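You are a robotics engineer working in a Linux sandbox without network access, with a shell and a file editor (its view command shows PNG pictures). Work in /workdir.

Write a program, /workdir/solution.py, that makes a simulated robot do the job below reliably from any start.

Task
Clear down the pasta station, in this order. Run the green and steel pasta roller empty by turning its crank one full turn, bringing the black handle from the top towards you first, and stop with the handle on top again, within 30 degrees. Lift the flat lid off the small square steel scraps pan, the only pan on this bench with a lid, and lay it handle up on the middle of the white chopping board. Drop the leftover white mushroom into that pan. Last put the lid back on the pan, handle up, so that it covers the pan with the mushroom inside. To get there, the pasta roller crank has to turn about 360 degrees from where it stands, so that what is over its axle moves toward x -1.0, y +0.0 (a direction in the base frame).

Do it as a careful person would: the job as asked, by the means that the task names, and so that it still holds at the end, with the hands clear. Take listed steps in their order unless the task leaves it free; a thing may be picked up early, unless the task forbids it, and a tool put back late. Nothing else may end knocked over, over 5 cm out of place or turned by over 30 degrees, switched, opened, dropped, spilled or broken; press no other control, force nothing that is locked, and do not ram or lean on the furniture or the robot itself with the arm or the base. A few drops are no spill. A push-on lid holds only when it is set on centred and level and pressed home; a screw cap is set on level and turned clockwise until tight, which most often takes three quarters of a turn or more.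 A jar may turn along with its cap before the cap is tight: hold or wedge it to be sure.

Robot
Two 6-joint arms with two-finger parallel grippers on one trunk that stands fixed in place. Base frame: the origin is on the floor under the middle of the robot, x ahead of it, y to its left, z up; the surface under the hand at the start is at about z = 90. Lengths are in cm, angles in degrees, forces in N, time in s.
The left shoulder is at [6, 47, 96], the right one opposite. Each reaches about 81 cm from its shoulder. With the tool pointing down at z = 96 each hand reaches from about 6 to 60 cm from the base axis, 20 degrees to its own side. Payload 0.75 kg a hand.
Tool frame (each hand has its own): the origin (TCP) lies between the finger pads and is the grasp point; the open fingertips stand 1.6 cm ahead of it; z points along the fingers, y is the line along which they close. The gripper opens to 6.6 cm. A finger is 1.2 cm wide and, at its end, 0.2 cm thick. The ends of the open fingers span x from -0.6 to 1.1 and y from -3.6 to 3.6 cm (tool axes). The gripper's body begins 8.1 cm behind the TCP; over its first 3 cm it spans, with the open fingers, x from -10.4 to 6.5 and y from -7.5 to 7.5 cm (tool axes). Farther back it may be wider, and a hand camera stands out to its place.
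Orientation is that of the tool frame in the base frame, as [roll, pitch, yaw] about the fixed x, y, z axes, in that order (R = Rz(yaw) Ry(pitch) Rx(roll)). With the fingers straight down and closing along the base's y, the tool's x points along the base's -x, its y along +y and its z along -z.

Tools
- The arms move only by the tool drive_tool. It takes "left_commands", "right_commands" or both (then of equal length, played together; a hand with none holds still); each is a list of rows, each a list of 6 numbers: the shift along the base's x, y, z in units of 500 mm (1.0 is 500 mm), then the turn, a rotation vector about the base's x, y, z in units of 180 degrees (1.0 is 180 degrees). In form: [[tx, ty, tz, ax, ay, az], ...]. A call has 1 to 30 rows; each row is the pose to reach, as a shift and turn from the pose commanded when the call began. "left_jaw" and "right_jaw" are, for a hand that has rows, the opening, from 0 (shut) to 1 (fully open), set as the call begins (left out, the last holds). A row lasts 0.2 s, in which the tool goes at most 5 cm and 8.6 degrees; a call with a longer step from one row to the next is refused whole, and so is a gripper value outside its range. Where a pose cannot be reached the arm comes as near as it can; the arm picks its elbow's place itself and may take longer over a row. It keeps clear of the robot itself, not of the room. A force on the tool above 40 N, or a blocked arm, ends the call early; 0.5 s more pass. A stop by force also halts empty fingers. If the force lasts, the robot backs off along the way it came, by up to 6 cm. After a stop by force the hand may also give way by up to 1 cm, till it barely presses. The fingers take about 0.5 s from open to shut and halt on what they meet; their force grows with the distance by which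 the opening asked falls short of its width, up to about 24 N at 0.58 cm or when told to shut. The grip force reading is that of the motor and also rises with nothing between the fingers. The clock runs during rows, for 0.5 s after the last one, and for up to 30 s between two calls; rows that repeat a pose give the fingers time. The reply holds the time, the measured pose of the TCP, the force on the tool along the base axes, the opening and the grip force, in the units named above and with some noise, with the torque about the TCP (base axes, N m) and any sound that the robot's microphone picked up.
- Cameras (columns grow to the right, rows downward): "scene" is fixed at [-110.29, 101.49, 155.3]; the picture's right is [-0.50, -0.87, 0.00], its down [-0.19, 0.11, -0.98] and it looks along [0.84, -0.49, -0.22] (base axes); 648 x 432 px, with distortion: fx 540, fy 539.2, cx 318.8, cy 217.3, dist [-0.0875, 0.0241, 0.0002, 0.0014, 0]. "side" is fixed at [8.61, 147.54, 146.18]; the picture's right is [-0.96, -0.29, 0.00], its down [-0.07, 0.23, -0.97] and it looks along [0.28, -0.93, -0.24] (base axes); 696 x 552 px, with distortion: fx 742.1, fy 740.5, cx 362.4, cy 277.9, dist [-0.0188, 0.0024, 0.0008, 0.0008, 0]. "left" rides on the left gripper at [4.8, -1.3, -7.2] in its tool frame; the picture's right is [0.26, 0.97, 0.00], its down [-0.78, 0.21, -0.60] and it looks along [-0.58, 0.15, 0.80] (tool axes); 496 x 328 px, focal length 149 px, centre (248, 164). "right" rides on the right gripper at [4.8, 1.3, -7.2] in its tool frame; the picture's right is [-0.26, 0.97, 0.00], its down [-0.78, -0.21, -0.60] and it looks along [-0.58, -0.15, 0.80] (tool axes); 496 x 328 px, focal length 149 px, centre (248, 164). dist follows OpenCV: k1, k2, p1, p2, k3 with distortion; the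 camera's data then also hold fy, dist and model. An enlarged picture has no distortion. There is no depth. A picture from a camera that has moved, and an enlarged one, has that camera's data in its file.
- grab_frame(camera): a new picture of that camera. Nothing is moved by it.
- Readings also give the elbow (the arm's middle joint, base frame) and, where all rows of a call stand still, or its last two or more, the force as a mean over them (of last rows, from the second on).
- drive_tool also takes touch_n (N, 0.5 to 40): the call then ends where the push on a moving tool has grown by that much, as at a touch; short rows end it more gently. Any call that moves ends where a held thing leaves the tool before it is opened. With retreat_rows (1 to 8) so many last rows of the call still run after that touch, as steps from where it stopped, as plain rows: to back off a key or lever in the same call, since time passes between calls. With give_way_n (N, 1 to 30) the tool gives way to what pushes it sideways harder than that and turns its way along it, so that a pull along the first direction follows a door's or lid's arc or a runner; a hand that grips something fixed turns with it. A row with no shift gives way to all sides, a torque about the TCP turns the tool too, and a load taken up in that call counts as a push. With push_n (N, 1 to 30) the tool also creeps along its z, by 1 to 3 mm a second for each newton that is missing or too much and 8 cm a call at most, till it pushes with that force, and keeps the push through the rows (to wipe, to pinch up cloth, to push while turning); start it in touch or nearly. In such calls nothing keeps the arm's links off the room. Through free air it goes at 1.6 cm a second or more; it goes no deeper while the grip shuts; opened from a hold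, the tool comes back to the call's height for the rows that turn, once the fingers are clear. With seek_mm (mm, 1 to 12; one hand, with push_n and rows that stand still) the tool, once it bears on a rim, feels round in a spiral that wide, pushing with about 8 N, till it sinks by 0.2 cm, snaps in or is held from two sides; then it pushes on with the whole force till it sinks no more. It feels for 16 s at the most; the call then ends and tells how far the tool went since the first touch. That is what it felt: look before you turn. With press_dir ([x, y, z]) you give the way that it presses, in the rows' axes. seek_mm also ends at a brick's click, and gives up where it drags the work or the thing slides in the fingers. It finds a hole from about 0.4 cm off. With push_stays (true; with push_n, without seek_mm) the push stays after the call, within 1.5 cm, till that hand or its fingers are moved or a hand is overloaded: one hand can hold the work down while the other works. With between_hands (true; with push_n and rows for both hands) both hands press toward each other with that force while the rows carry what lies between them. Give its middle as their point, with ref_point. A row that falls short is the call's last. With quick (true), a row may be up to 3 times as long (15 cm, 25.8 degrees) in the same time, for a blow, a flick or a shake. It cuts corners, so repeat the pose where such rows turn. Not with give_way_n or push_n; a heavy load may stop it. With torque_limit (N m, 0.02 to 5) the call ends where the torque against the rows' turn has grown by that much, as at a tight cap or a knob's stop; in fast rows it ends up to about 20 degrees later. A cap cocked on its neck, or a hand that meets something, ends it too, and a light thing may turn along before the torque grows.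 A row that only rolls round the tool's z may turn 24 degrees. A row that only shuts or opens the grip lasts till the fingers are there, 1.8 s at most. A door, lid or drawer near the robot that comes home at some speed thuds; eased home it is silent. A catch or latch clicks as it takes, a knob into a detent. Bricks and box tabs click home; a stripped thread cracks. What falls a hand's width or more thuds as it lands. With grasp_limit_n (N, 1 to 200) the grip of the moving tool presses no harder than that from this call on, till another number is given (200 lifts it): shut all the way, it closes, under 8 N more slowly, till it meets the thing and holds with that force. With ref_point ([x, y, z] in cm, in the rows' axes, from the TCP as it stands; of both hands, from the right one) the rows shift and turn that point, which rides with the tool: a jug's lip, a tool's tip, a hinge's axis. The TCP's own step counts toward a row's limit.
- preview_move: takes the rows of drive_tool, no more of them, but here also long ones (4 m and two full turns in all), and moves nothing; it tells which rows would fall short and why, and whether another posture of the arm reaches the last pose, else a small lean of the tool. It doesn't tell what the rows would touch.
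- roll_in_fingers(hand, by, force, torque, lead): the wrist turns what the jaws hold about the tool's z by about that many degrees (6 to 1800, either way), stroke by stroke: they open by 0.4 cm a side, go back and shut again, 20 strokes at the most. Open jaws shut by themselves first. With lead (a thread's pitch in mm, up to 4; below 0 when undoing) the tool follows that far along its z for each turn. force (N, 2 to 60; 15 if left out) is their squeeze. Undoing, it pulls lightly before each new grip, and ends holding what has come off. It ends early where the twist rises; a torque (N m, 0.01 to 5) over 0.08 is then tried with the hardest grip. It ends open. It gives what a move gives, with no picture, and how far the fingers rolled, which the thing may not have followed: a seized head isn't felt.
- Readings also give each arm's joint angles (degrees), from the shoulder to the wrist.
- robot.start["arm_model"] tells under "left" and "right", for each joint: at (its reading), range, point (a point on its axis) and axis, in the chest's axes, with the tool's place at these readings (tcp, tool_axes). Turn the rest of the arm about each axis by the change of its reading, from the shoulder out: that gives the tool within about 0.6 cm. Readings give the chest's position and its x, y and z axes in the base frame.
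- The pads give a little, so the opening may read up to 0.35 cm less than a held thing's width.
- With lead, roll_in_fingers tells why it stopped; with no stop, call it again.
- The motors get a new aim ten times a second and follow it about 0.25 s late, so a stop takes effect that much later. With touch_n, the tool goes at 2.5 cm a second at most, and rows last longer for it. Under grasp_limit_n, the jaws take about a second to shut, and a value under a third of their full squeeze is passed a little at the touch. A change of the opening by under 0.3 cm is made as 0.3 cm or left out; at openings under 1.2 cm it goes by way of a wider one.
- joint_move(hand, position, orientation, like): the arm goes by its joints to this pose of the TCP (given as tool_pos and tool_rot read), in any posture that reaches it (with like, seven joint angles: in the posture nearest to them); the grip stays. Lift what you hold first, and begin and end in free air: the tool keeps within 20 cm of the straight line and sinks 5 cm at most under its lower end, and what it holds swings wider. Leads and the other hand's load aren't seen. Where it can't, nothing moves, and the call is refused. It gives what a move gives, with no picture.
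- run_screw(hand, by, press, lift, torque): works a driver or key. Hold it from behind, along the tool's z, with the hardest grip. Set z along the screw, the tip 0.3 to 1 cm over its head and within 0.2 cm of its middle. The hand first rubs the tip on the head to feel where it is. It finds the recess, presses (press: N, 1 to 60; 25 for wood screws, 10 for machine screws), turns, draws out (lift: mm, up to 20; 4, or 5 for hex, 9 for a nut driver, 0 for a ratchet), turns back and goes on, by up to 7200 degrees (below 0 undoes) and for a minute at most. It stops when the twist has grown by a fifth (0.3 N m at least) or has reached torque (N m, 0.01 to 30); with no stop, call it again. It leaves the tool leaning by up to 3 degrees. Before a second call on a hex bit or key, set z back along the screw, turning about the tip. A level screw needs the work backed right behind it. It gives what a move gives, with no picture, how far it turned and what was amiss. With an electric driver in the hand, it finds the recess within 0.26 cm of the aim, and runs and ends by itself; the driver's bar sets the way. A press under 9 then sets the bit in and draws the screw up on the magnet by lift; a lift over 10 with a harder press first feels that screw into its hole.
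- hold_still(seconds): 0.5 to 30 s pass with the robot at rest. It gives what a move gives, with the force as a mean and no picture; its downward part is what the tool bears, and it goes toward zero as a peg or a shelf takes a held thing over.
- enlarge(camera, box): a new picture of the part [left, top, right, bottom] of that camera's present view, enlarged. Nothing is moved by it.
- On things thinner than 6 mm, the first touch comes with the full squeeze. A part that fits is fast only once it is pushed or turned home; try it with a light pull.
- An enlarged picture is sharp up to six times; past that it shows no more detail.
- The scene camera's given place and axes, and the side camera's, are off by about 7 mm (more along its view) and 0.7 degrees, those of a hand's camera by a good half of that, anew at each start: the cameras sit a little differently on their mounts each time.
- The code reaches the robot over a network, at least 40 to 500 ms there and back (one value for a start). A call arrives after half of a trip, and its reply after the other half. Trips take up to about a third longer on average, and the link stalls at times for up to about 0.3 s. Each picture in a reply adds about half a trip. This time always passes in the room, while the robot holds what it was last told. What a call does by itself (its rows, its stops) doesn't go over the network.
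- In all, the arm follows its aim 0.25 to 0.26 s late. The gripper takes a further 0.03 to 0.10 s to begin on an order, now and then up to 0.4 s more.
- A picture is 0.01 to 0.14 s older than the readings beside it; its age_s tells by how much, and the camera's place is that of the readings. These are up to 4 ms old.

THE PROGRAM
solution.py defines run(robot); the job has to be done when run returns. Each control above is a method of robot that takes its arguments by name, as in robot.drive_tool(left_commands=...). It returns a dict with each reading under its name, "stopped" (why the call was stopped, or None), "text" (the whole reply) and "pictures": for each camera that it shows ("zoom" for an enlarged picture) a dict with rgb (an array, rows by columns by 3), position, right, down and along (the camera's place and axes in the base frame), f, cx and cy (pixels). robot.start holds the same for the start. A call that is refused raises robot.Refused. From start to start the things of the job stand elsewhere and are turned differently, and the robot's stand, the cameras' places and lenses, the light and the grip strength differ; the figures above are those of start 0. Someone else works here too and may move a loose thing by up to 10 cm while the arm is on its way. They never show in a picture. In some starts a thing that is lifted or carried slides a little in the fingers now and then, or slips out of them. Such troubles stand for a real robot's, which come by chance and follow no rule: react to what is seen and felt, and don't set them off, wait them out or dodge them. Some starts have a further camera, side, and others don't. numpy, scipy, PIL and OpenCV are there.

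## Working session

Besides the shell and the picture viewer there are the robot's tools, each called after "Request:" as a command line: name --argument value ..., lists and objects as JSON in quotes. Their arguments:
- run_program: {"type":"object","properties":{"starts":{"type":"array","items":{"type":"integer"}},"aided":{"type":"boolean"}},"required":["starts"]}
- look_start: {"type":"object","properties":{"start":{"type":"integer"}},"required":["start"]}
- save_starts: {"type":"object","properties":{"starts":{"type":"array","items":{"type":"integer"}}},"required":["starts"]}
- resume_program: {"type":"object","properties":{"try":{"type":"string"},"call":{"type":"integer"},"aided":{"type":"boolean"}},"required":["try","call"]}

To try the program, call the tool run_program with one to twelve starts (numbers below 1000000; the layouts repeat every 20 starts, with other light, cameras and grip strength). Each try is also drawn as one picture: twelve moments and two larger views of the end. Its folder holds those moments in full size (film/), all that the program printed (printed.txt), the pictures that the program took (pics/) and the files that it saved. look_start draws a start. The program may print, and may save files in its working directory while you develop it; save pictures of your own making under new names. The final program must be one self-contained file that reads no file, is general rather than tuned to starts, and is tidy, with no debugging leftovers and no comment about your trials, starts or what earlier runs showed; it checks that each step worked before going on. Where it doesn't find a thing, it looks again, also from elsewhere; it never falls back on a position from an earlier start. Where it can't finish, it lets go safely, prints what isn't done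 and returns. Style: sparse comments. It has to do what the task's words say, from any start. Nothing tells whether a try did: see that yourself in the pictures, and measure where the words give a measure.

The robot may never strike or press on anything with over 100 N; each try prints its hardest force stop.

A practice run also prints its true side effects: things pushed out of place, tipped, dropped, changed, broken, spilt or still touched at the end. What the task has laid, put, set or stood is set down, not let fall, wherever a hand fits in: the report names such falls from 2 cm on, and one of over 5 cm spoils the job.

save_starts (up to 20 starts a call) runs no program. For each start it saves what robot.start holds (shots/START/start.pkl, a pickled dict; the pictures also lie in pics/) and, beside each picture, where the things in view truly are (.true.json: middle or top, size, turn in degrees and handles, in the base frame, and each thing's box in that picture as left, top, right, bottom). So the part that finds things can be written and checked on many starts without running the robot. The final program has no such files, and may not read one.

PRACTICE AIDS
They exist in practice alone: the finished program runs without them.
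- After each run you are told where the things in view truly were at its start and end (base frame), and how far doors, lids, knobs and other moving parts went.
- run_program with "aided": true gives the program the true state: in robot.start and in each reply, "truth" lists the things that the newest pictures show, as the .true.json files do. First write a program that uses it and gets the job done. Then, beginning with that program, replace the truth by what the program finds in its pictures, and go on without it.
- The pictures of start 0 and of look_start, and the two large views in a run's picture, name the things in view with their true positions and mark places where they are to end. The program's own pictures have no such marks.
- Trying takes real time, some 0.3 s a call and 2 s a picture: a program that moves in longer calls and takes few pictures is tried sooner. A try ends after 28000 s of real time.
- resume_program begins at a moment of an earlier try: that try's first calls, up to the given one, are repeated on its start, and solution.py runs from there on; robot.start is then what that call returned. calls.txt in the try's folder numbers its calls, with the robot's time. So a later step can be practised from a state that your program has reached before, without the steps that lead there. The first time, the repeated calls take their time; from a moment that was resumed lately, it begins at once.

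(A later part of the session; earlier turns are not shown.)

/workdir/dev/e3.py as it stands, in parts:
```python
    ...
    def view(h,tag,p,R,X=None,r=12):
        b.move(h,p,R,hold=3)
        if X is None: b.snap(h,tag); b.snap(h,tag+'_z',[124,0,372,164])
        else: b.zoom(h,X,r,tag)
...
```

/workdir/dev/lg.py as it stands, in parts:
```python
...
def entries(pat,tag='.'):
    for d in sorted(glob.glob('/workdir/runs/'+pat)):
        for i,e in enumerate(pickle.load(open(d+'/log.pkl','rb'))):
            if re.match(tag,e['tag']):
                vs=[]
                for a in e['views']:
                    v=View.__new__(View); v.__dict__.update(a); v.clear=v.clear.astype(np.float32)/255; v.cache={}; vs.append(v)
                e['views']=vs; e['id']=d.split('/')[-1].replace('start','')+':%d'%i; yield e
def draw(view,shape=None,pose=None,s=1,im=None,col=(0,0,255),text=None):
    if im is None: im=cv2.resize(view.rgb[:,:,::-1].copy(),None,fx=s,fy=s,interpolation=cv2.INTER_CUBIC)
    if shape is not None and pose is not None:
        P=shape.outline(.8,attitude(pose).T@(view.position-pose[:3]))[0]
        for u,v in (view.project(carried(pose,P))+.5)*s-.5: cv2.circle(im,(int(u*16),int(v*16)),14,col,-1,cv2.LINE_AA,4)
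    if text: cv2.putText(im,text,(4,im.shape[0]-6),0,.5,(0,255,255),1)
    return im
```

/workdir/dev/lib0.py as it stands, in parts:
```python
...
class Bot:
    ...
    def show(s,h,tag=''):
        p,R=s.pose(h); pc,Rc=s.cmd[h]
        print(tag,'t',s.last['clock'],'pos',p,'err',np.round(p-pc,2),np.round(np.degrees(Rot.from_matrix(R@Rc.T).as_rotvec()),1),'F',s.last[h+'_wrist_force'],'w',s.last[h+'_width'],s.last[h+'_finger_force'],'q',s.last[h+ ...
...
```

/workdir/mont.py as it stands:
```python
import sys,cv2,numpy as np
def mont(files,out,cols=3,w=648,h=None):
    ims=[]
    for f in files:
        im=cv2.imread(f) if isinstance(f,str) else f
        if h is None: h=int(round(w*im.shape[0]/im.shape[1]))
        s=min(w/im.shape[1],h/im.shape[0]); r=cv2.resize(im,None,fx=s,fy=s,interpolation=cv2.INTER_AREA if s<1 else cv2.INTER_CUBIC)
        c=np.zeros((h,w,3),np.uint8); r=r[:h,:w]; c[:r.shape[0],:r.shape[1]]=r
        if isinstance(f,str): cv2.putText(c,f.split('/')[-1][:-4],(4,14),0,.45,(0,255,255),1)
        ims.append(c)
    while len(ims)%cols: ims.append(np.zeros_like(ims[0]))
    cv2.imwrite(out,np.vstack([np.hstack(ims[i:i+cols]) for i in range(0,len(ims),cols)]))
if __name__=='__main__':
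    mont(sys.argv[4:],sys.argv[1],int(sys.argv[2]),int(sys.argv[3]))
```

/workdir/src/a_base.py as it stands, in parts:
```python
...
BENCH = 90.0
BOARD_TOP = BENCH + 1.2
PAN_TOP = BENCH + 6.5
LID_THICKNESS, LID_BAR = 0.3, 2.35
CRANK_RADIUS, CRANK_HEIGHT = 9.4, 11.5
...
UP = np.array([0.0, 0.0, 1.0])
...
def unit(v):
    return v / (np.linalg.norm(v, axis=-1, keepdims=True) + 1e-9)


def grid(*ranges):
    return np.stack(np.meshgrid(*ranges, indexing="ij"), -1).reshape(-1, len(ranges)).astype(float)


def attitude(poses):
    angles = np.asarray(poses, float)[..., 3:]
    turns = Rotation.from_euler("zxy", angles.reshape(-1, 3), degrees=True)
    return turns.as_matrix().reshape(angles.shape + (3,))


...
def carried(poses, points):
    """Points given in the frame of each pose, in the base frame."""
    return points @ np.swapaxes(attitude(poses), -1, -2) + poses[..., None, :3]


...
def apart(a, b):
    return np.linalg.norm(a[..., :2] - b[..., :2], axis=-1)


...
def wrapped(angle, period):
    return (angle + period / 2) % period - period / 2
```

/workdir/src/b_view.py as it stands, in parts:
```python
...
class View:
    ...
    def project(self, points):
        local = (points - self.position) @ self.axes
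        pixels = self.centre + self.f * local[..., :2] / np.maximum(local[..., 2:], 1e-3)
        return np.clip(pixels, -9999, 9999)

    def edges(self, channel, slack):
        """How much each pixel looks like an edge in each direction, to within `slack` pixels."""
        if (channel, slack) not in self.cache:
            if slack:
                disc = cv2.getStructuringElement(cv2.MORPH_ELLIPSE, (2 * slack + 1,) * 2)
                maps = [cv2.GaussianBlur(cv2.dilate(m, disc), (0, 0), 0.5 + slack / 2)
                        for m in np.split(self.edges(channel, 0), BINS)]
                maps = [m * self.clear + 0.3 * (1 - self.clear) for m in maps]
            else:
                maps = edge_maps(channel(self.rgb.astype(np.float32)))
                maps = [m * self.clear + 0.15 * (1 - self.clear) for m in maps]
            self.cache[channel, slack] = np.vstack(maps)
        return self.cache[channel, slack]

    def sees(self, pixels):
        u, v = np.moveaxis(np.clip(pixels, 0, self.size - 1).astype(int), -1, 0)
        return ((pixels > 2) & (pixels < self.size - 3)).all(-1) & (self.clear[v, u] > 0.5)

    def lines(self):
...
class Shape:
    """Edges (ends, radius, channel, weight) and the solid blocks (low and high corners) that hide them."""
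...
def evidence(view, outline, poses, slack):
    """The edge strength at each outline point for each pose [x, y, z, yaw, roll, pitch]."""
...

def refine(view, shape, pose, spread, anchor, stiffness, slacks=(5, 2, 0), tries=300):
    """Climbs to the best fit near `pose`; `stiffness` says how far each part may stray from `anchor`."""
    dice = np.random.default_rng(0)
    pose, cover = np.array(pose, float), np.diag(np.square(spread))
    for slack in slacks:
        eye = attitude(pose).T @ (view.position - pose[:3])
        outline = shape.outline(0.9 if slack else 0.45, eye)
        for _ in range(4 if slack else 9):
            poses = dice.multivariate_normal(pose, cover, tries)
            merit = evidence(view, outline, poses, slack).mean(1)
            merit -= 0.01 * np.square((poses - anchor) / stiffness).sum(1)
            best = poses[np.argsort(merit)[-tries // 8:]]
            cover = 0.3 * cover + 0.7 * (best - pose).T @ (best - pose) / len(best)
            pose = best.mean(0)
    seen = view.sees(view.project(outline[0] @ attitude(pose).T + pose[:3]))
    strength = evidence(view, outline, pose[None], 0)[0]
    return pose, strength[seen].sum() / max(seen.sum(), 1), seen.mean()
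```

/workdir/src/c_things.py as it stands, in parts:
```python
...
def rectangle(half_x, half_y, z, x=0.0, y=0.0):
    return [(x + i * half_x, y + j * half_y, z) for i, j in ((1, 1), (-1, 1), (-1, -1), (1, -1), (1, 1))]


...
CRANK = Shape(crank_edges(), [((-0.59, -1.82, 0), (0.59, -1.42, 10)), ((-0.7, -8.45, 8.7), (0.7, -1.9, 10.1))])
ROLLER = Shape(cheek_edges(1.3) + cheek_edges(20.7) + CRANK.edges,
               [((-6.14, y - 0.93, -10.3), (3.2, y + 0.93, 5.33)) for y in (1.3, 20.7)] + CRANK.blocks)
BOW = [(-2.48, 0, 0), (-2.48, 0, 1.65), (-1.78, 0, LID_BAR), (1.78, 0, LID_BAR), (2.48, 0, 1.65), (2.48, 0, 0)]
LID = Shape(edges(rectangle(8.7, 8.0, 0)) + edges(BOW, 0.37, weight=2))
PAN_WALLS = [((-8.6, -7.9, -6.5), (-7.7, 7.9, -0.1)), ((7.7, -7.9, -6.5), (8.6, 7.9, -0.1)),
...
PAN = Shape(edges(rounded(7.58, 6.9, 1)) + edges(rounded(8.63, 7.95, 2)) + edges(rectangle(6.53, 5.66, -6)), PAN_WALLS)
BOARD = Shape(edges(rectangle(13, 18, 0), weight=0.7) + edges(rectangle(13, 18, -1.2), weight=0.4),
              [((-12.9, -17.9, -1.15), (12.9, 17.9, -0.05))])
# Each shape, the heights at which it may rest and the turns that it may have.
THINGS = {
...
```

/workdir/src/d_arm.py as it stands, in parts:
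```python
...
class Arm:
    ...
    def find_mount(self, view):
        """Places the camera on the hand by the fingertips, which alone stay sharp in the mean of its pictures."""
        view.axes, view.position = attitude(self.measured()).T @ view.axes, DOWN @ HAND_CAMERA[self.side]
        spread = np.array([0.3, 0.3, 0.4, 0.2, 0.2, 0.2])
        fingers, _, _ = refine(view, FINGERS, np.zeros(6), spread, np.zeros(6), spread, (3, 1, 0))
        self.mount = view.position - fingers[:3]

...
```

View /workdir/my/a.png

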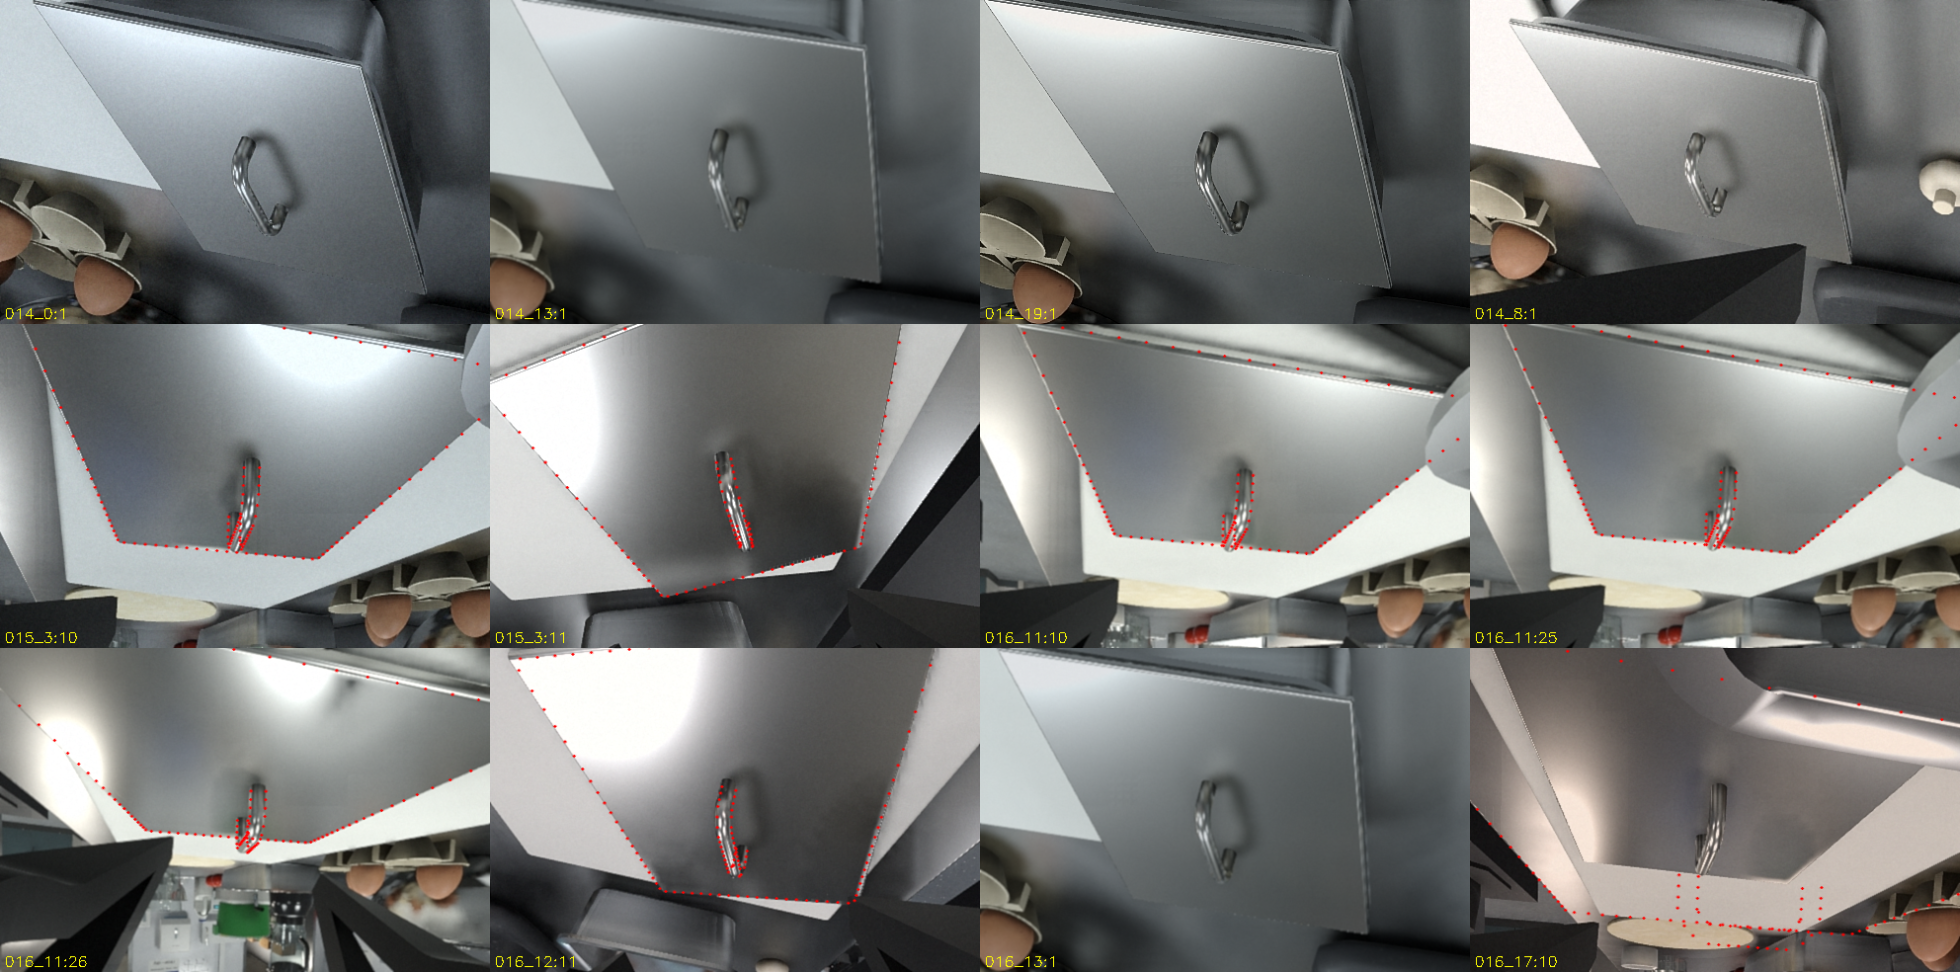

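```bash
cd /workdir && python3 - <<'E'
p='src/b_view.py'; s=open(p).read()
a=s.index('def refine('); 
s=s[:a]+'''def refine(view, shape, pose, spread, anchor, stiffness, slacks, tries=300):
    """Climbs to the best fit near `pose`; `stiffness` says how far each part may stray from `anchor`."""
    dice = np.random.default_rng(0)
    pose, cover = np.array(pose, float), np.diag(np.square(spread))
    for slack in slacks:
        outline = shape.outline(0.9 if slack else 0.45, view.eye(pose))
        for _ in range(4 if slack else 9):
            poses = dice.multivariate_normal(pose, cover, tries)
            merit = evidence(view, outline, poses, slack).mean(1)
            merit -= 0.01 * np.square((poses - anchor) / stiffness).sum(1)
            best = poses[np.argsort(merit)[-tries // 8:]]
            cover = 0.3 * cover + 0.7 * (best - pose).T @ (best - pose) / len(best)
            pose = best.mean(0)
    return pose


def quality(view, shape, pose):
    """How well the edges that show lie on edges of the picture; less where few of them show."""
    outline = shape.outline(0.45, view.eye(pose))
    seen = view.sees(view.project(carried(pose, outline[0])))
    if not seen.any():
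        return 0.0
    return evidence(view, outline, pose[None], 0)[0, seen].mean() * min(1, 0.3 + 1.5 * seen.mean())


'''
s=s.replace('''    def edges(self, channel, slack):''','''    def eye(self, pose):
        return attitude(pose).T @ (self.position - pose[:3])

    def slack(self, point, cm):
        return int(np.clip(cm * self.f / np.linalg.norm(point[:3] - self.position), 3, 14))

    def edges(self, channel, slack):''')
s=s.replace('''    def sees(self, pixels):
        u, v = np.moveaxis(np.clip(pixels, 0, self.size - 1).astype(int), -1, 0)
        return ((pixels > 2) & (pixels < self.size - 3)).all(-1) & (self.clear[v, u] > 0.5)
''','''    def frames(self, pixels):
        return ((pixels > 2) & (pixels < self.size - 3)).all(-1)

    def sees(self, pixels):
        u, v = np.moveaxis(np.clip(pixels, 0, self.size - 1).astype(int), -1, 0)
        return self.frames(pixels) & (self.clear[v, u] > 0.5)
''')
open(p,'w').write(s)
p='src/d_arm.py'; s=open(p).read()
s=s.replace("fingers, _, _ = refine(","fingers = refine(")
open(p,'w').write(s)
p='src/c_things.py'; s=open(p).read()
a=s.index('# Each shape, the heights')
s=s[:a].replace('''BOW = [(-2.48, 0, 0), (-2.48, 0, 1.65), (-1.78, 0, LID_BAR), (1.78, 0, LID_BAR), (2.48, 0, 1.65), (2.48, 0, 0)]
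LID = Shape(edges(rectangle(8.7, 8.0, 0)) + edges(BOW, 0.37, weight=2))''','''BOW = Shape(edges([(-2.48, 0, 0), (-2.48, 0, 1.65), (-1.78, 0, LID_BAR), (1.78, 0, LID_BAR), (2.48, 0, 1.65),
                   (2.48, 0, 0)], 0.37, weight=2.5))
LID = Shape(edges(rectangle(8.7, 8.0, 0)) + BOW.edges)''')+'''# Each shape, the part that tells it from others, and the heights and turns in which it may rest.
THINGS = {
    "roller": (ROLLER, CRANK, [BENCH + CRANK_HEIGHT], np.arange(-40, 41, 8)),
    "lid": (LID, BOW, np.array([PAN_TOP, BOARD_TOP, BENCH]) + LID_THICKNESS, np.arange(-90, 90, 9)),
    "pan": (PAN, PAN, [PAN_TOP], np.arange(-90, 90, 9)),
    "board": (BOARD, BOARD, [BOARD_TOP], np.arange(-90, 90, 6)),
}


def fits(view, shape, poses, cm, count):
    """The best fits that start from the poses, which lie about `cm` apart; the best first."""
    poses = poses[view.frames(view.project(poses[:, :3]))]
    if not len(poses):
        return []
    slack, outline, found = view.slack(poses.mean(0), 0.6 * cm), shape.outline(2.0), []
    merit = np.concatenate([evidence(view, outline, part, slack).mean(1)
                            for part in np.array_split(poses, len(poses) // 8000 + 1)])
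    for _ in range(count):
        best = poses[merit.argmax()]
        merit[(np.abs(poses - best) < [2 * cm, 2 * cm, 2, 12, 9, 9]).all(1)] = -1
        found.append(refine(view, shape, best, [0.6 * cm, 0.6 * cm, 0.25, 3, 0.3, 0.3], best,
                            [3, 3, 0.3, 15, 0.4, 0.4], (slack, slack // 2, 0)))
        if merit.max() < 0:
            break
    return sorted(found, key=lambda pose: -quality(view, shape, pose))


def around(pose, reach, step, heights, yaws):
    steps = np.arange(-reach, reach + step / 2, step)
    return grid(pose[0] + steps, pose[1] + steps, heights, yaws, 0, 0)
'''
open(p,'w').write(s)
E
cat > dev/ev1.py <<'E'
from lg import *
name=sys.argv[1]; shape,mark,heights,yaws=THINGS[name]; ims=[]; rows=[]; rng=np.random.default_rng(1)
for e in entries(sys.argv[2],name):
    if name=='pan' and np.linalg.norm(e['tool'][:3]-e['true']['pan'][:3])>22: continue
    v,z=e['views']; t=e['true'][name]; t0=time.time()
    d=np.linalg.norm(v.position-t[:3]); rank=-1
    if name not in e['at']:
        F=fits(v,shape,grid(np.arange(20,86,1.3),np.arange(-60,80,1.3),heights[:1],yaws,0,0),1.3,12)
        near=[i for i,f in enumerate(F) if apart(f,t)<5]; rank=near[0] if near else 99
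        if not near: print(e['id'],'not among candidates'); continue
        F=fits(z,shape,around(F[rank],5,.7,heights[:1],yaws),.7,6)
    else:
        g=t+rng.normal(size=6)*[.7,.7,0,2,0,0]
        F=fits(z,shape,around(g,2.1,.7,g[2],g[3]+np.arange(-8,9,4)),.7,4)
    p=F[0]; q,qm=quality(z,shape,p),quality(z,mark,p); dt=time.time()-t0
    # a false fit: search away from the truth
    P=around(t,10,1.2,heights,yaws); P=P[(apart(P,t)>4)|(np.abs(P[:,2]-t[2])>3)|(np.abs(wrapped(P[:,3]-t[3],180))>25)]
    G=[f for f in fits(z,shape,P,1.2,4) if apart(f,t)>2 or abs(f[2]-t[2])>2 or abs(wrapped(f[3]-t[3],180))>15]
    fq=max([(min(quality(z,shape,f),quality(z,mark,f)+.1),quality(z,shape,f),quality(z,mark,f)) for f in G] or [(0,0,0)])
    err=p-t; err[3]=wrapped(err[3],180)
    bad=np.abs(err[:3]).max()>1.3 or abs(err[3])>3 or q<.45 or qm<.35 or rank>1 or fq[0]>.45
    rows.append(np.r_[d,np.abs(err[:4]),q,qm,fq,dt])
    if bad:
        print(e['id'],e['side'][0],'d%d'%d,'rank',rank,err[:4].round(1),'q %.2f %.2f false %.2f %.2f'%(q,qm,*fq[1:]))
        ims.append(draw(z,shape,p,text=e['id']))
rows=np.array(rows); print(len(rows),'d ex ey ez eyaw q qm f fq fqm time'); print(np.percentile(rows,[0,5,50,95,100],axis=0))
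if ims: mont(ims[:12],'/workdir/my/%s.png'%name,4,490)
E
cd dev; python3 ev1.py lid '01[456]*' > /tmp/l.txt & python3 ev1.py roller '01[456]*'; python3 ev1.py board '01[456]*'; python3 ev1.py pan '01[56]*'; wait; cat /tmp/l.txt
```

```text
016_12:0 l d56 rank 4 [ 1.5  1.1 -0.1 -0.4] q 0.63 0.59 false 0.64 0.59
016_4:0 not among candidates
016_6:5 l d22 rank -1 [-0.2 -0.5  0.2  0.3] q 0.75 0.75 false 0.50 0.51
47 d ex ey ez eyaw q qm f fq fqm time
[[21.3   0.01  0.01  0.    0.01  0.55  0.4   0.    0.    0.    0.45]
 [21.93  0.04  0.06  0.01  0.03  0.57  0.52  0.    0.    0.    0.46]
 [29.07  0.27  0.43  0.12  0.47  0.68  0.7   0.29  0.29  0.3   0.48]
 [54.21  1.02  0.84  0.32  1.25  0.75  0.75  0.44  0.44  0.53  1.79]
 [56.63  1.55  1.14  0.41  1.91  0.81  0.82  0.64  0.64  0.59  1.9 ]]
014_0:3 r d45 rank 0 [-0.1  0.7 -0.3 -0.3] q 0.90 0.90 false 0.57 0.57
014_13:3 r d49 rank 0 [ 0.8 -0.3 -0.3 -0. ] q 0.86 0.86 false 0.55 0.55
014_14:3 r d45 rank 0 [-0.1  0.5 -0.6 -0. ] q 0.94 0.94 false 0.68 0.68
014_15:3 r d46 rank 0 [-0.1  0.2 -0.6 -0.1] q 0.88 0.88 false 0.56 0.56
014_17:3 r d47 rank 0 [ 0.3  0.1 -0.4  0. ] q 0.86 0.86 false 0.54 0.54
014_19:3 r d46 rank 0 [ 0.4 -0.2 -0.6 -0.1] q 0.85 0.85 false 0.49 0.49
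014_3:3 r d46 rank 0 [ 0.6 -0.2 -0.4  0.3] q 0.83 0.83 false 0.50 0.50
014_8:3 r d50 rank 0 [ 0.5 -0.2 -0.5 -0. ] q 0.83 0.83 false 0.53 0.53
015_3:3 r d46 rank 0 [ 0.5 -0.2 -0.5  0.2] q 0.83 0.83 false 0.57 0.57
015_3:15 r d46 rank -1 [ 0.4 -0.  -0.4 -0.1] q 0.85 0.85 false 0.75 0.75
016_11:3 r d45 rank 0 [ 0.3  0.1 -0.3  0.3] q 0.86 0.86 false 0.56 0.56
016_11:15 r d45 rank -1 [ 0.4 -0.  -0.3  0.6] q 0.85 0.85 false 0.74 0.74
016_12:3 r d50 rank 0 [ 0.1  0.4 -0.5  0. ] q 0.86 0.86 false 0.52 0.52
016_12:15 r d51 rank -1 [ 0.5  0.2 -0.3  0.2] q 0.84 0.84 false 0.53 0.53
016_13:3 r d49 rank 0 [ 0.5 -0.3 -0.6 -0.2] q 0.87 0.87 false 0.54 0.54
016_13:15 r d48 rank -1 [ 0.5  0.5 -0.2  0.1] q 0.88 0.88 false 0.63 0.63
016_16:3 r d45 rank 0 [ 0.4  0.1 -0.4 -0. ] q 0.87 0.87 false 0.58 0.58
016_16:15 r d45 rank -1 [ 0.5  0.4 -0.3  0.1] q 0.85 0.85 false 0.79 0.79
016_17:3 r d47 rank 0 [ 0.3 -0.1 -0.6 -0.1] q 0.85 0.85 false 0.51 0.51
016_17:17 r d47 rank -1 [ 0.4  0.2 -0.5  0.3] q 0.85 0.85 false 0.78 0.78
016_4:3 r d55 rank 0 [ 0.4  0.9 -0.2 -0.1] q 0.89 0.89 false 0.64 0.64
016_4:15 r d55 rank -1 [ 0.4  0.6 -0.3 -0. ] q 0.88 0.88 false 0.55 0.55
016_6:3 r d45 rank 0 [ 0.4  0.2 -0.5 -0. ] q 0.84 0.84 false 0.67 0.67
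24 d ex ey ez eyaw q qm f fq fqm time
[[45.07  0.06  0.01  0.18  0.01  0.83  0.83  0.37  0.37  0.37  0.24]
 [45.63  0.07  0.02  0.24  0.01  0.83  0.83  0.49  0.49  0.49  0.24]
 [46.73  0.4   0.19  0.43  0.12  0.85  0.85  0.56  0.56  0.56  1.4 ]
 [54.44  0.61  0.66  0.59  0.35  0.9   0.9   0.77  0.77  0.77  1.57]
 [55.35  0.79  0.95  0.62  0.57  0.94  0.94  0.79  0.79  0.79  1.76]]
015_3:18 l d11 rank -1 [ 0.  -0.7 -0.1  0.2] q 0.64 0.64 false 0.47 0.47
015_3:19 l d22 rank -1 [-0.  -0.3  0.1  0.1] q 0.71 0.71 false 0.53 0.53
016_11:19 l d23 rank -1 [ 0.2 -0.4  0.   0.5] q 0.68 0.68 false 0.46 0.46
016_12:19 l d23 rank -1 [ 0.1  0.3 -0.1  0.1] q 0.71 0.71 false 0.48 0.48
016_13:19 l d23 rank -1 [-0.1  0.2  0.   0.3] q 0.68 0.68 false 0.46 0.46
016_16:19 l d23 rank -1 [ 0.  -0.1  0.3  0.1] q 0.73 0.73 false 0.52 0.52
016_17:21 l d23 rank -1 [-0.3 -0.2  0.1  0. ] q 0.72 0.72 false 0.49 0.49
016_4:18 l d11 rank -1 [-0.   0.1  0.1 -0.5] q 0.64 0.64 false 0.59 0.59
016_4:19 l d23 rank -1 [-0.2  0.3  0.2  0.3] q 0.74 0.74 false 0.47 0.47
016_6:14 l d11 rank -1 [ 0.1 -0.2 -0.  -0.2] q 0.59 0.59 false 0.47 0.47
16 d ex ey ez eyaw q qm f fq fqm time
[[11.48  0.    0.03  0.    0.04  0.57  0.57  0.26  0.26  0.26  0.32]
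 [11.5   0.    0.05  0.02  0.08  0.57  0.57  0.27  0.27  0.27  0.32]
 [18.21  0.07  0.28  0.11  0.2   0.66  0.66  0.46  0.46  0.46  0.33]
 [23.8   0.33  0.57  0.28  0.61  0.74  0.74  0.55  0.55  0.55  0.35]
 [23.89  0.34  0.65  0.29  0.85  0.75  0.75  0.59  0.59  0.59  0.36]]
014_0:1 l d51 rank 5 [0.4 1.  0.  0. ] q 0.57 0.49 false 0.26 0.06
014_13:1 l d47 rank 11 [ 0.4 -0.3  0.   0.1] q 0.58 0.35 false 0.20 0.17
014_19:1 l d47 rank 7 [ 0.3  0.   0.2 -0.1] q 0.55 0.37 false 0.28 0.10
014_8:1 l d52 rank 5 [ 0.2 -0.4 -0.1  0.1] q 0.56 0.30 false 0.17 0.24
015_3:21 r d23 rank -1 [ 0.5 -0.2 -0.4  0.2] q 0.65 0.35 false 0.44 0.23
015_3:25 l d20 rank -1 [ 0.3 -0.7 -0.2 -0. ] q 0.60 0.32 false 0.25 0.25
016_11:10 l d21 rank -1 [ 0.9 -0.7 -0.1  0.9] q 0.62 0.33 false 0.25 0.23
016_11:11 r d22 rank -1 [-0.1  0.2 -0.3 -0.1] q 0.59 0.34 false 0.32 0.20
016_11:14 r d22 rank -1 [ 0.4 -0.3 -0.3  0.8] q 0.64 0.33 false 0.39 0.24
016_11:25 l d21 rank -1 [ 0.6 -0.8 -0.2 -0.3] q 0.60 0.31 false 0.24 0.20
016_12:1 l d52 rank 0 [ 0.9  1.  -0.1  0.2] q 0.77 0.17 false 0.34 0.12
016_12:7 l d22 rank -1 [ 0.6  0.2 -0.3 -0.5] q 0.57 0.35 false 0.27 0.17
016_12:11 r d21 rank -1 [-0.1  1.3 -0.6 -0.7] q 0.61 0.45 false 0.26 0.19
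016_12:25 l d21 rank -1 [ 0.3 -0.  -0.5 -0.6] q 0.64 0.34 false 0.25 0.29
016_12:26 l d13 rank -1 [ 0.3  0.2 -0.4 -0.3] q 0.67 0.45 false 0.50 0.38
016_13:1 not among candidates
016_13:10 l d22 rank -1 [ 0.1 -0.5 -0.  -0.7] q 0.59 0.31 false 0.26 0.15
016_13:11 r d22 rank -1 [ 0.1  0.5 -0.4 -0.1] q 0.59 0.19 false 0.34 0.39
016_13:12 r d14 rank -1 [-0.  -0.4 -0.   0. ] q 0.56 0.33 false 0.20 0.25
016_13:22 r d14 rank -1 [ 0.3  0.2 -0.3  0.1] q 0.63 0.34 false 0.36 0.14
016_13:27 l d22 rank -1 [ 0.  -0.4 -0.  -0.4] q 0.53 0.27 false 0.34 0.34
016_13:32 l d22 rank -1 [ 0.6 -0.   0.1  0.3] q 0.53 0.34 false 0.26 0.17
016_16:10 l d21 rank -1 [ 0.3 -0.5  0.2 -0.2] q 0.60 0.32 false 0.29 0.33
016_16:21 r d22 rank -1 [ 0.6 -0.1 -0.2 -0.5] q 0.61 0.27 false 0.42 0.24
016_17:7 l d22 rank -1 [ 0.2 -0.5 -0.1  0. ] q 0.58 0.35 false 0.28 0.24
016_17:10 l d22 rank -1 [-0.3 -1.2 -0.2 -0.3] q 0.53 0.29 false 0.42 0.47
016_17:11 r d22 rank -1 [ 0.2  0.7 -0.3  0.1] q 0.56 0.16 false 0.36 0.22
016_17:12 r d10 rank -1 [ 0.2  0.6 -0.3  1. ] q 0.56 0.21 false 0.33 0.24
016_17:13 r d22 rank -1 [ 0.1  0.5 -0.3  0.6] q 0.62 0.27 false 0.33 0.28
016_17:14 r d14 rank -1 [ 0.1  0.4 -0.3  1.2] q 0.59 0.34 false 0.24 0.25
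016_17:24 r d14 rank -1 [ 0.6  0.1 -0.2  0.1] q 0.66 0.36 false 0.53 0.37
016_17:27 l d21 rank -1 [ 0.  -0.8 -0.1 -0.5] q 0.57 0.30 false 0.29 0.16
016_17:32 l d22 rank -1 [ 0.2 -0.4 -0.   0.1] q 0.52 0.29 false 0.27 0.17
016_4:1 l d55 rank 0 [0.4 0.3 0.1 0.1] q 0.60 0.31 false 0.30 0.11
016_4:10 l d22 rank -1 [-0.1 -0.1 -0.1 -0.9] q 0.54 0.29 false 0.24 0.17
016_4:11 r d21 rank -1 [-0.1  1.1 -0.3 -0. ] q 0.63 0.31 false 0.28 0.24
016_4:12 r d13 rank -1 [-0.1  1.2 -0.3  0.1] q 0.47 0.31 false 0.45 0.33
016_4:22 r d13 rank -1 [ 0.   0.7 -0.2 -0.3] q 0.58 0.34 false 0.33 0.24
016_4:25 l d22 rank -1 [ 0.1 -0.4 -0.  -0.3] q 0.63 0.34 false 0.26 0.28
110 d ex ey ez eyaw q qm f fq fqm time
[[10.02  0.    0.    0.    0.    0.47  0.16  0.13  0.17  0.03  0.25]
 [13.89  0.03  0.02  0.03  0.04  0.52  0.27  0.18  0.2   0.1   0.27]
 [22.23  0.28  0.35  0.19  0.26  0.62  0.39  0.27  0.28  0.23  0.28]
 [50.98  0.64  1.01  0.48  0.92  0.74  0.58  0.39  0.46  0.39  1.22]
 [55.03  0.95  1.34  0.58  1.24  0.77  0.61  0.48  0.53  0.6   1.31]]
```

```bash
cd /workdir/dev; python3 - <<'E'
from lg import *
for e in entries('016_start13','lid|held'):
    t=e['raw']['lid']; print(e['id'][7:],e['tag'],e['side'][0],round(e['clock']),t['centre'],t['yaw'],t['tilt'],e['tool'].round(0),e['width'])
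E
grep -n -i "left the tool" ../runs/016_start13/calls.txt | cut -c1-200; awk '$2>232 && $2<242 || $3>232 && $3<242' ../runs/016_start13/calls.txt | cut -c1-160 | head; sed -n 150,152p ../runs/016_start13/calls.txt | cut -c1-200
```

```text
1 lid l 3 [48.0, 19.0, 98.1] 0.0 0 [ 22.  33. 123.  -8.  -5. -39.] 6.6
7 lid l 116 [48.0, 19.0, 98.1] 0.0 0 [ 37.  18. 106.  -9.   6. -56.] 6.55
8 lid l 119 [48.0, 19.0, 98.1] 0.0 0 [ 44.  19. 102.  -9.   6. -56.] 6.55
9 held l 135 [41.6, -4.8, 99.7] -90.0 4 [ 42.  -5. 101. -91. -55.  -8.] 0.56
10 lid l 145 [41.9, -4.9, 92.8] -90.0 0 [ 41.   6. 101. -90. -55.  -9.] 6.6
11 lid r 158 [41.9, -4.9, 92.8] -90.0 0 [ 42. -13. 104.  89.  38.  -1.] 6.6
12 lid r 160 [41.9, -4.9, 92.8] -90.0 0 [42. -8. 98. 90. 38. -1.] 6.6
13 held r 178 [45.9, -10.2, 94.7] 179.0 1 [ 46. -10.  96.   1.  -0. -37.] 0.7
14 lid r 186 [46.2, -10.3, 92.8] 179.0 0 [ 38. -10. 104.   0.  -1. -37.] 6.6
21 lid r 225 [46.2, -10.3, 92.8] 179.0 0 [ 37.  -9. 103.   7.  -8. -47.] 6.6
22 lid r 229 [46.2, -10.3, 92.8] 179.0 0 [ 42. -10.  97.   7.  -8. -46.] 6.6
23 lid r 245 [44.6, -7.4, 92.8] -139.0 0 [ 36. -12. 105.  40.  26. -41.] 6.6
24 lid r 248 [44.6, -7.4, 92.8] -139.0 0 [ 37.  -8. 105.  45.   5. -34.] 6.6
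25 lid r 251 [44.6, -7.4, 92.8] -139.0 0 [ 42.  -8.  98.  45.   5. -34.] 6.6
26 lid r 270 [42.7, -2.7, 92.8] -83.0 0 [ 40. -10. 108. 102.  33. -14.] 6.6
27 lid l 282 [42.7, -2.7, 92.8] -83.0 0 [ 41.   8. 101. -78. -54.  -9.] 6.58
28 lid l 284 [42.7, -2.7, 92.8] -83.0 0 [ 42.   2.  97. -78. -55.  -9.] 6.58
30 held l 305 [48.6, 18.9, 101.0] 0.0 4 [ 48.  19. 102.  -0.   1. -55.] 0.55
32 lid l 315 [48.2, 19.1, 98.1] 0.0 0 [ 37.  19. 106.   0.   0. -55.] 6.6
149 232.5 s drive_tool
150 233.9 s drive_tool
151 235.3 s drive_tool
152 239.9 s drive_tool
153 241.2 s drive_tool
150 233.9 s drive_tool
151 235.3 s drive_tool
152 239.9 s drive_tool
```

```bash
cd /workdir && python3 - <<'E'
p='src/c_things.py'; s=open(p).read()
s+='''

def warmth(view):
    """How much yellower than the steel each pixel is; glare counts as steel."""
    red, green, blue = np.moveaxis(cv2.GaussianBlur(view.rgb.astype(np.float32), (0, 0), view.f / 250), -1, 0)
    warm, glare = np.log((red + green + 20) / (2 * blue + 20)), np.minimum(green, blue) > 205
    return np.where(glare, 0, warm - np.median(warm[~glare & (view.clear > 0.5)])).astype(np.float32)


def round_cap(view, image, centres, radii):
    """The picture's values on rings round the outline of a mushroom's cap at each centre."""
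    ray = unit(centres - view.position)
    across = unit(np.cross(ray, UP))
    along = np.cross(across, ray) * np.sqrt(0.5 + 0.5 * ray[:, 2:] ** 2)
    radius, angle = grid(radii, np.arange(16) * np.pi / 8).T[:, :, None]
    pixels = view.project(centres[:, None] + radius * (np.cos(angle) * across[:, None] + np.sin(angle) * along[:, None]))
    return cv2.remap(image, pixels.astype(np.float32), None, cv2.INTER_LINEAR, borderMode=cv2.BORDER_REPLICATE)


def mushroom_likeness(view, centres):
    """High for a cream patch of the right size that stands alone."""
    image = warmth(view)
    inner, outer = round_cap(view, image, centres, [0.6, 1.5]), round_cap(view, image, centres, [2.9, 3.5])
    low, high = np.percentile(inner, [15, 85], axis=1)
    return low - np.maximum(np.percentile(outer, 70, axis=1), -0.02) - 2 * np.maximum(high - 0.26, 0)


def mushroom_middle(view, centres):
    image = np.clip(warmth(view), 0, 0.12)
    inner, outer = round_cap(view, image, centres, [1.2, 1.7, 2.0]), round_cap(view, image, centres, [2.3, 2.6, 2.9])
    return centres[np.argmax(inner.mean(1) - outer.mean(1))]
'''
open(p,'w').write(s)
E
cat > dev/ev2.py <<'E'
from lg import *
rows=[]
for e in entries(sys.argv[1],'mushroom|board|lid'):
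    v,z=e['views']; t=e['true']['mushroom']
    if t is None or e['tag']=='lid' and int(e['id'].split(':')[1])%3: continue
    C=grid(np.arange(20,86,.6),np.arange(-75,80,.6),91.2); C=C[v.sees(v.project(C))&(unit(C-v.position)[:,2]<-.42)]
    if not len(C): continue
    L=mushroom_likeness(v,C); far=apart(C,t)>5; f=L[far].max(); fc=C[far][L[far].argmax()]
    if e['tag']!='mushroom':
        if f>.035: print(e['id'],e['tag'],'false %.3f'%f,fc)
        continue
    if far.all(): print(e['id'],'out of view'); continue
    c=C[~far][L[~far].argmax()]; C2=grid(c[0]+np.arange(-2,2.01,.1),c[1]+np.arange(-2,2.01,.1),91.2)
    m=mushroom_middle(z,C2); l2=mushroom_likeness(z,m[None])[0]; d=np.linalg.norm(t[:3]-v.position)
    rows.append([d,L[~far].max(),l2,f,*(m-t[:3])[:2]])
    if L[~far].max()<.08 or l2<.08 or f>.035 or apart(m,t)>.7: print(e['id'],'d%d true %.3f zoom %.3f false %.3f'%tuple(rows[-1][:4]),fc,(m-t[:3])[:2])
print(np.percentile(rows,[0,5,50,95,100],axis=0).round(3).tolist())
E
cd dev; python3 ev2.py '01[456]*'
```

```text
014_0:2 d52 true 0.087 zoom -0.006 false 0.020 [31.4 67.2 91.2] [0.3 0.9]
014_0:3 board false 0.037 [ 69.2 -72.   91.2]
014_13:3 board false 0.039 [ 71.  -63.6  91.2]
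014_14:2 d52 true 0.096 zoom -0.003 false 0.027 [31.4 64.2 91.2] [-1.3 -0.3]
014_15:2 d44 true 0.098 zoom 0.114 false 0.040 [31.4 66.6 91.2] [-0.3 -0.6]
014_17:2 d39 true 0.049 zoom 0.120 false 0.024 [32.  69.6 91.2] [-0.3 -0.7]
014_17:3 board false 0.078 [ 51.8 -49.2  91.2]
014_19:3 board false 0.051 [ 74.  -37.8  91.2]
014_3:3 board false 0.084 [ 51.8 -53.4  91.2]
014_8:2 d56 true 0.072 zoom 0.083 false 0.036 [69.8 18.  91.2] [-0.4 -0.4]
014_8:3 board false 0.045 [ 80.  -37.8  91.2]
015_3:3 board false 0.049 [ 51.8 -53.4  91.2]
015_3:20 d28 true 0.094 zoom 0.088 false 0.043 [47.   1.2 91.2] [ 0.1 -0.4]
016_11:15 board false 0.111 [ 51.8 -53.4  91.2]
016_11:20 d29 true 0.085 zoom 0.081 false 0.039 [47.   1.2 91.2] [ 0.3 -0.4]
016_12:2 d46 true 0.103 zoom 0.112 false 0.018 [69.8 63.6 91.2] [0.5 1.3]
016_12:3 board false 0.093 [ 39.2 -43.2  91.2]
016_12:15 board false 0.092 [ 52.4 -52.8  91.2]
016_12:16 d22 true 0.108 zoom 0.110 false 0.027 [60.8  9.6 91.2] [-0.4  0.7]
016_12:17 d15 true 0.111 zoom 0.114 false 0.009 [53.  18.6 91.2] [-0.5  0.8]
016_12:20 d29 true 0.082 zoom 0.079 false 0.042 [52.4  7.2 91.2] [0.  0.3]
016_13:3 board false 0.035 [ 69.8 -63.   91.2]
016_13:15 board false 0.047 [ 71.  -62.4  91.2]
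016_13:20 d29 true 0.071 zoom 0.051 false 0.041 [47.6 11.4 91.2] [-0.1  0.3]
016_16:15 board false 0.096 [ 48.2 -57.6  91.2]
016_16:16 d22 true 0.107 zoom 0.118 false 0.040 [54.2 54.  91.2] [-0.1 -0.1]
016_16:20 d29 true 0.089 zoom 0.090 false 0.043 [47.6  1.2 91.2] [ 0.2 -0.1]
016_16:21 lid false 0.114 [ 52.4 -46.8  91.2]
016_17:2 d39 true 0.073 zoom 0.119 false 0.033 [32.  69.6 91.2] [-0.2 -0.8]
016_17:3 board false 0.060 [ 73.4 -37.8  91.2]
016_17:17 board false 0.111 [ 47.6 -52.8  91.2]
016_17:22 d29 true 0.082 zoom 0.077 false 0.046 [43.4 15.6 91.2] [-0.2 -0.2]
016_4:2 d55 true 0.068 zoom 0.107 false 0.029 [33.8 67.2 91.2] [0.  0.2]
016_4:3 board false 0.036 [32.6 19.2 91.2]
016_4:15 board false 0.037 [ 85.4 -31.8  91.2]
016_4:16 d22 true 0.014 zoom 0.103 false 0.018 [65.  13.8 91.2] [-0.3  0.2]
016_6:12 d22 true 0.102 zoom 0.110 false 0.059 [64.4 50.4 91.2] [-0.1 -0.1]
[[15.059, 0.014, -0.006, 0.002, -1.3, -0.8], [15.866, 0.067, 0.048, 0.005, -0.6, -0.605], [29.489, 0.098, 0.109, 0.027, -0.2, -0.1], [52.578, 0.109, 0.125, 0.044, 0.3, 0.805], [56.9, 0.112, 0.126, 0.059, 0.5, 1.3]]
```

```bash
cd /workdir/dev; python3 - <<'E'
from lg import *
for e in entries('01[456]*','mushroom'):
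  if e['id'] in('014_0:2','014_14:2','016_4:16','014_8:2','016_17:19','016_6:2','016_13:20'):
    t=e['true']['mushroom'][:3]+[0,0,1.2]
    for v in e['views']:
        rgb=cv2.GaussianBlur(v.rgb.astype(np.float32),(0,0),v.f/250); w=np.log((rgb[...,0]+rgb[...,1]+20)/(2*rgb[...,2]+20))
        i=round_cap(v,w,t[None],[.6,1.2]); o=round_cap(v,w,t[None],[3.2,3.8]); b=round_cap(v,rgb[...,2].copy(),t[None],[.6,1.2])
        print(e['id'],'in %.3f out %.3f med %.3f'%(np.median(i),np.median(o),np.median(w[v.clear>.5])),'blue in',np.percentile(b,[50,90]).round(),'top',np.percentile(rgb.reshape(-1,3),99.5,axis=0).round())
E
```

```text
014_0:2 in 0.017 out -0.074 med -0.063 blue in [177. 198.] top [255. 255. 255.]
014_0:2 in 0.019 out -0.072 med -0.076 blue in [191. 213.] top [246. 254. 254.]
014_14:2 in 0.075 out -0.051 med -0.032 blue in [172. 191.] top [255. 255. 255.]
014_14:2 in 0.075 out -0.049 med -0.043 blue in [190. 212.] top [252. 254. 254.]
014_8:2 in 0.085 out -0.003 med 0.001 blue in [188. 202.] top [255. 255. 255.]
014_8:2 in 0.097 out -0.005 med -0.001 blue in [181. 200.] top [246. 240. 237.]
016_13:20 in 0.061 out -0.040 med -0.037 blue in [149. 166.] top [217. 220. 223.]
016_13:20 in 0.068 out -0.037 med -0.034 blue in [141. 154.] top [216. 219. 222.]
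016_17:19 in 0.143 out 0.036 med 0.030 blue in [128. 148.] top [254. 236. 223.]
016_17:19 in 0.152 out 0.033 med 0.030 blue in [107. 125.] top [254. 237. 223.]
016_4:16 in 0.021 out -0.082 med -0.086 blue in [201. 217.] top [255. 255. 255.]
016_4:16 in 0.033 out -0.089 med -0.087 blue in [142. 166.] top [238. 245. 251.]
016_6:2 in 0.047 out -0.069 med -0.058 blue in [157. 172.] top [255. 255. 255.]
016_6:2 in 0.051 out -0.065 med -0.070 blue in [160. 187.] top [255. 255. 255.]
```

```bash
cd /workdir && sed -i 's/np.minimum(green, blue) > 205/blue > max(0.94 * blue.max(), 205)/' src/c_things.py && cd dev && sed -i 's/f>.035/f>.05/g; s/<.08/<.07/g' ev2.py && python3 ev2.py '01[456]*'
```

```text
014_0:2 d52 true 0.092 zoom 0.090 false 0.020 [31.4 67.2 91.2] [0.4 0.9]
014_14:2 d52 true 0.099 zoom 0.097 false 0.027 [31.4 64.2 91.2] [-0.8 -0.4]
014_17:2 d39 true 0.049 zoom 0.120 false 0.024 [32.  69.6 91.2] [-0.3 -0.7]
014_19:3 board false 0.051 [ 74.  -37.8  91.2]
016_12:2 d46 true 0.100 zoom 0.111 false 0.018 [69.8 63.6 91.2] [0.5 1.3]
016_12:16 d22 true 0.106 zoom 0.110 false 0.027 [60.8  9.6 91.2] [-0.4  0.7]
016_12:17 d15 true 0.111 zoom 0.114 false 0.009 [53.  18.6 91.2] [-0.6  0.6]
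016_13:15 board false 0.069 [ 34.4 -37.8  91.2]
016_13:20 d29 true 0.071 zoom 0.051 false 0.036 [47.6 11.4 91.2] [-0.1  0.3]
016_17:2 d39 true 0.073 zoom 0.119 false 0.033 [32.  69.6 91.2] [-0.2 -0.8]
016_17:3 board false 0.060 [ 73.4 -37.8  91.2]
016_4:3 board false 0.096 [ 62.  -42.6  91.2]
016_6:12 d22 true 0.102 zoom 0.110 false 0.059 [64.4 50.4 91.2] [-0.1 -0.1]
[[15.059, 0.049, 0.051, 0.002, -0.8, -0.8], [15.866, 0.072, 0.079, 0.007, -0.6, -0.605], [29.489, 0.097, 0.108, 0.027, -0.2, -0.1], [52.578, 0.109, 0.125, 0.042, 0.305, 0.71], [56.9, 0.111, 0.125, 0.059, 0.5, 1.3]]
```

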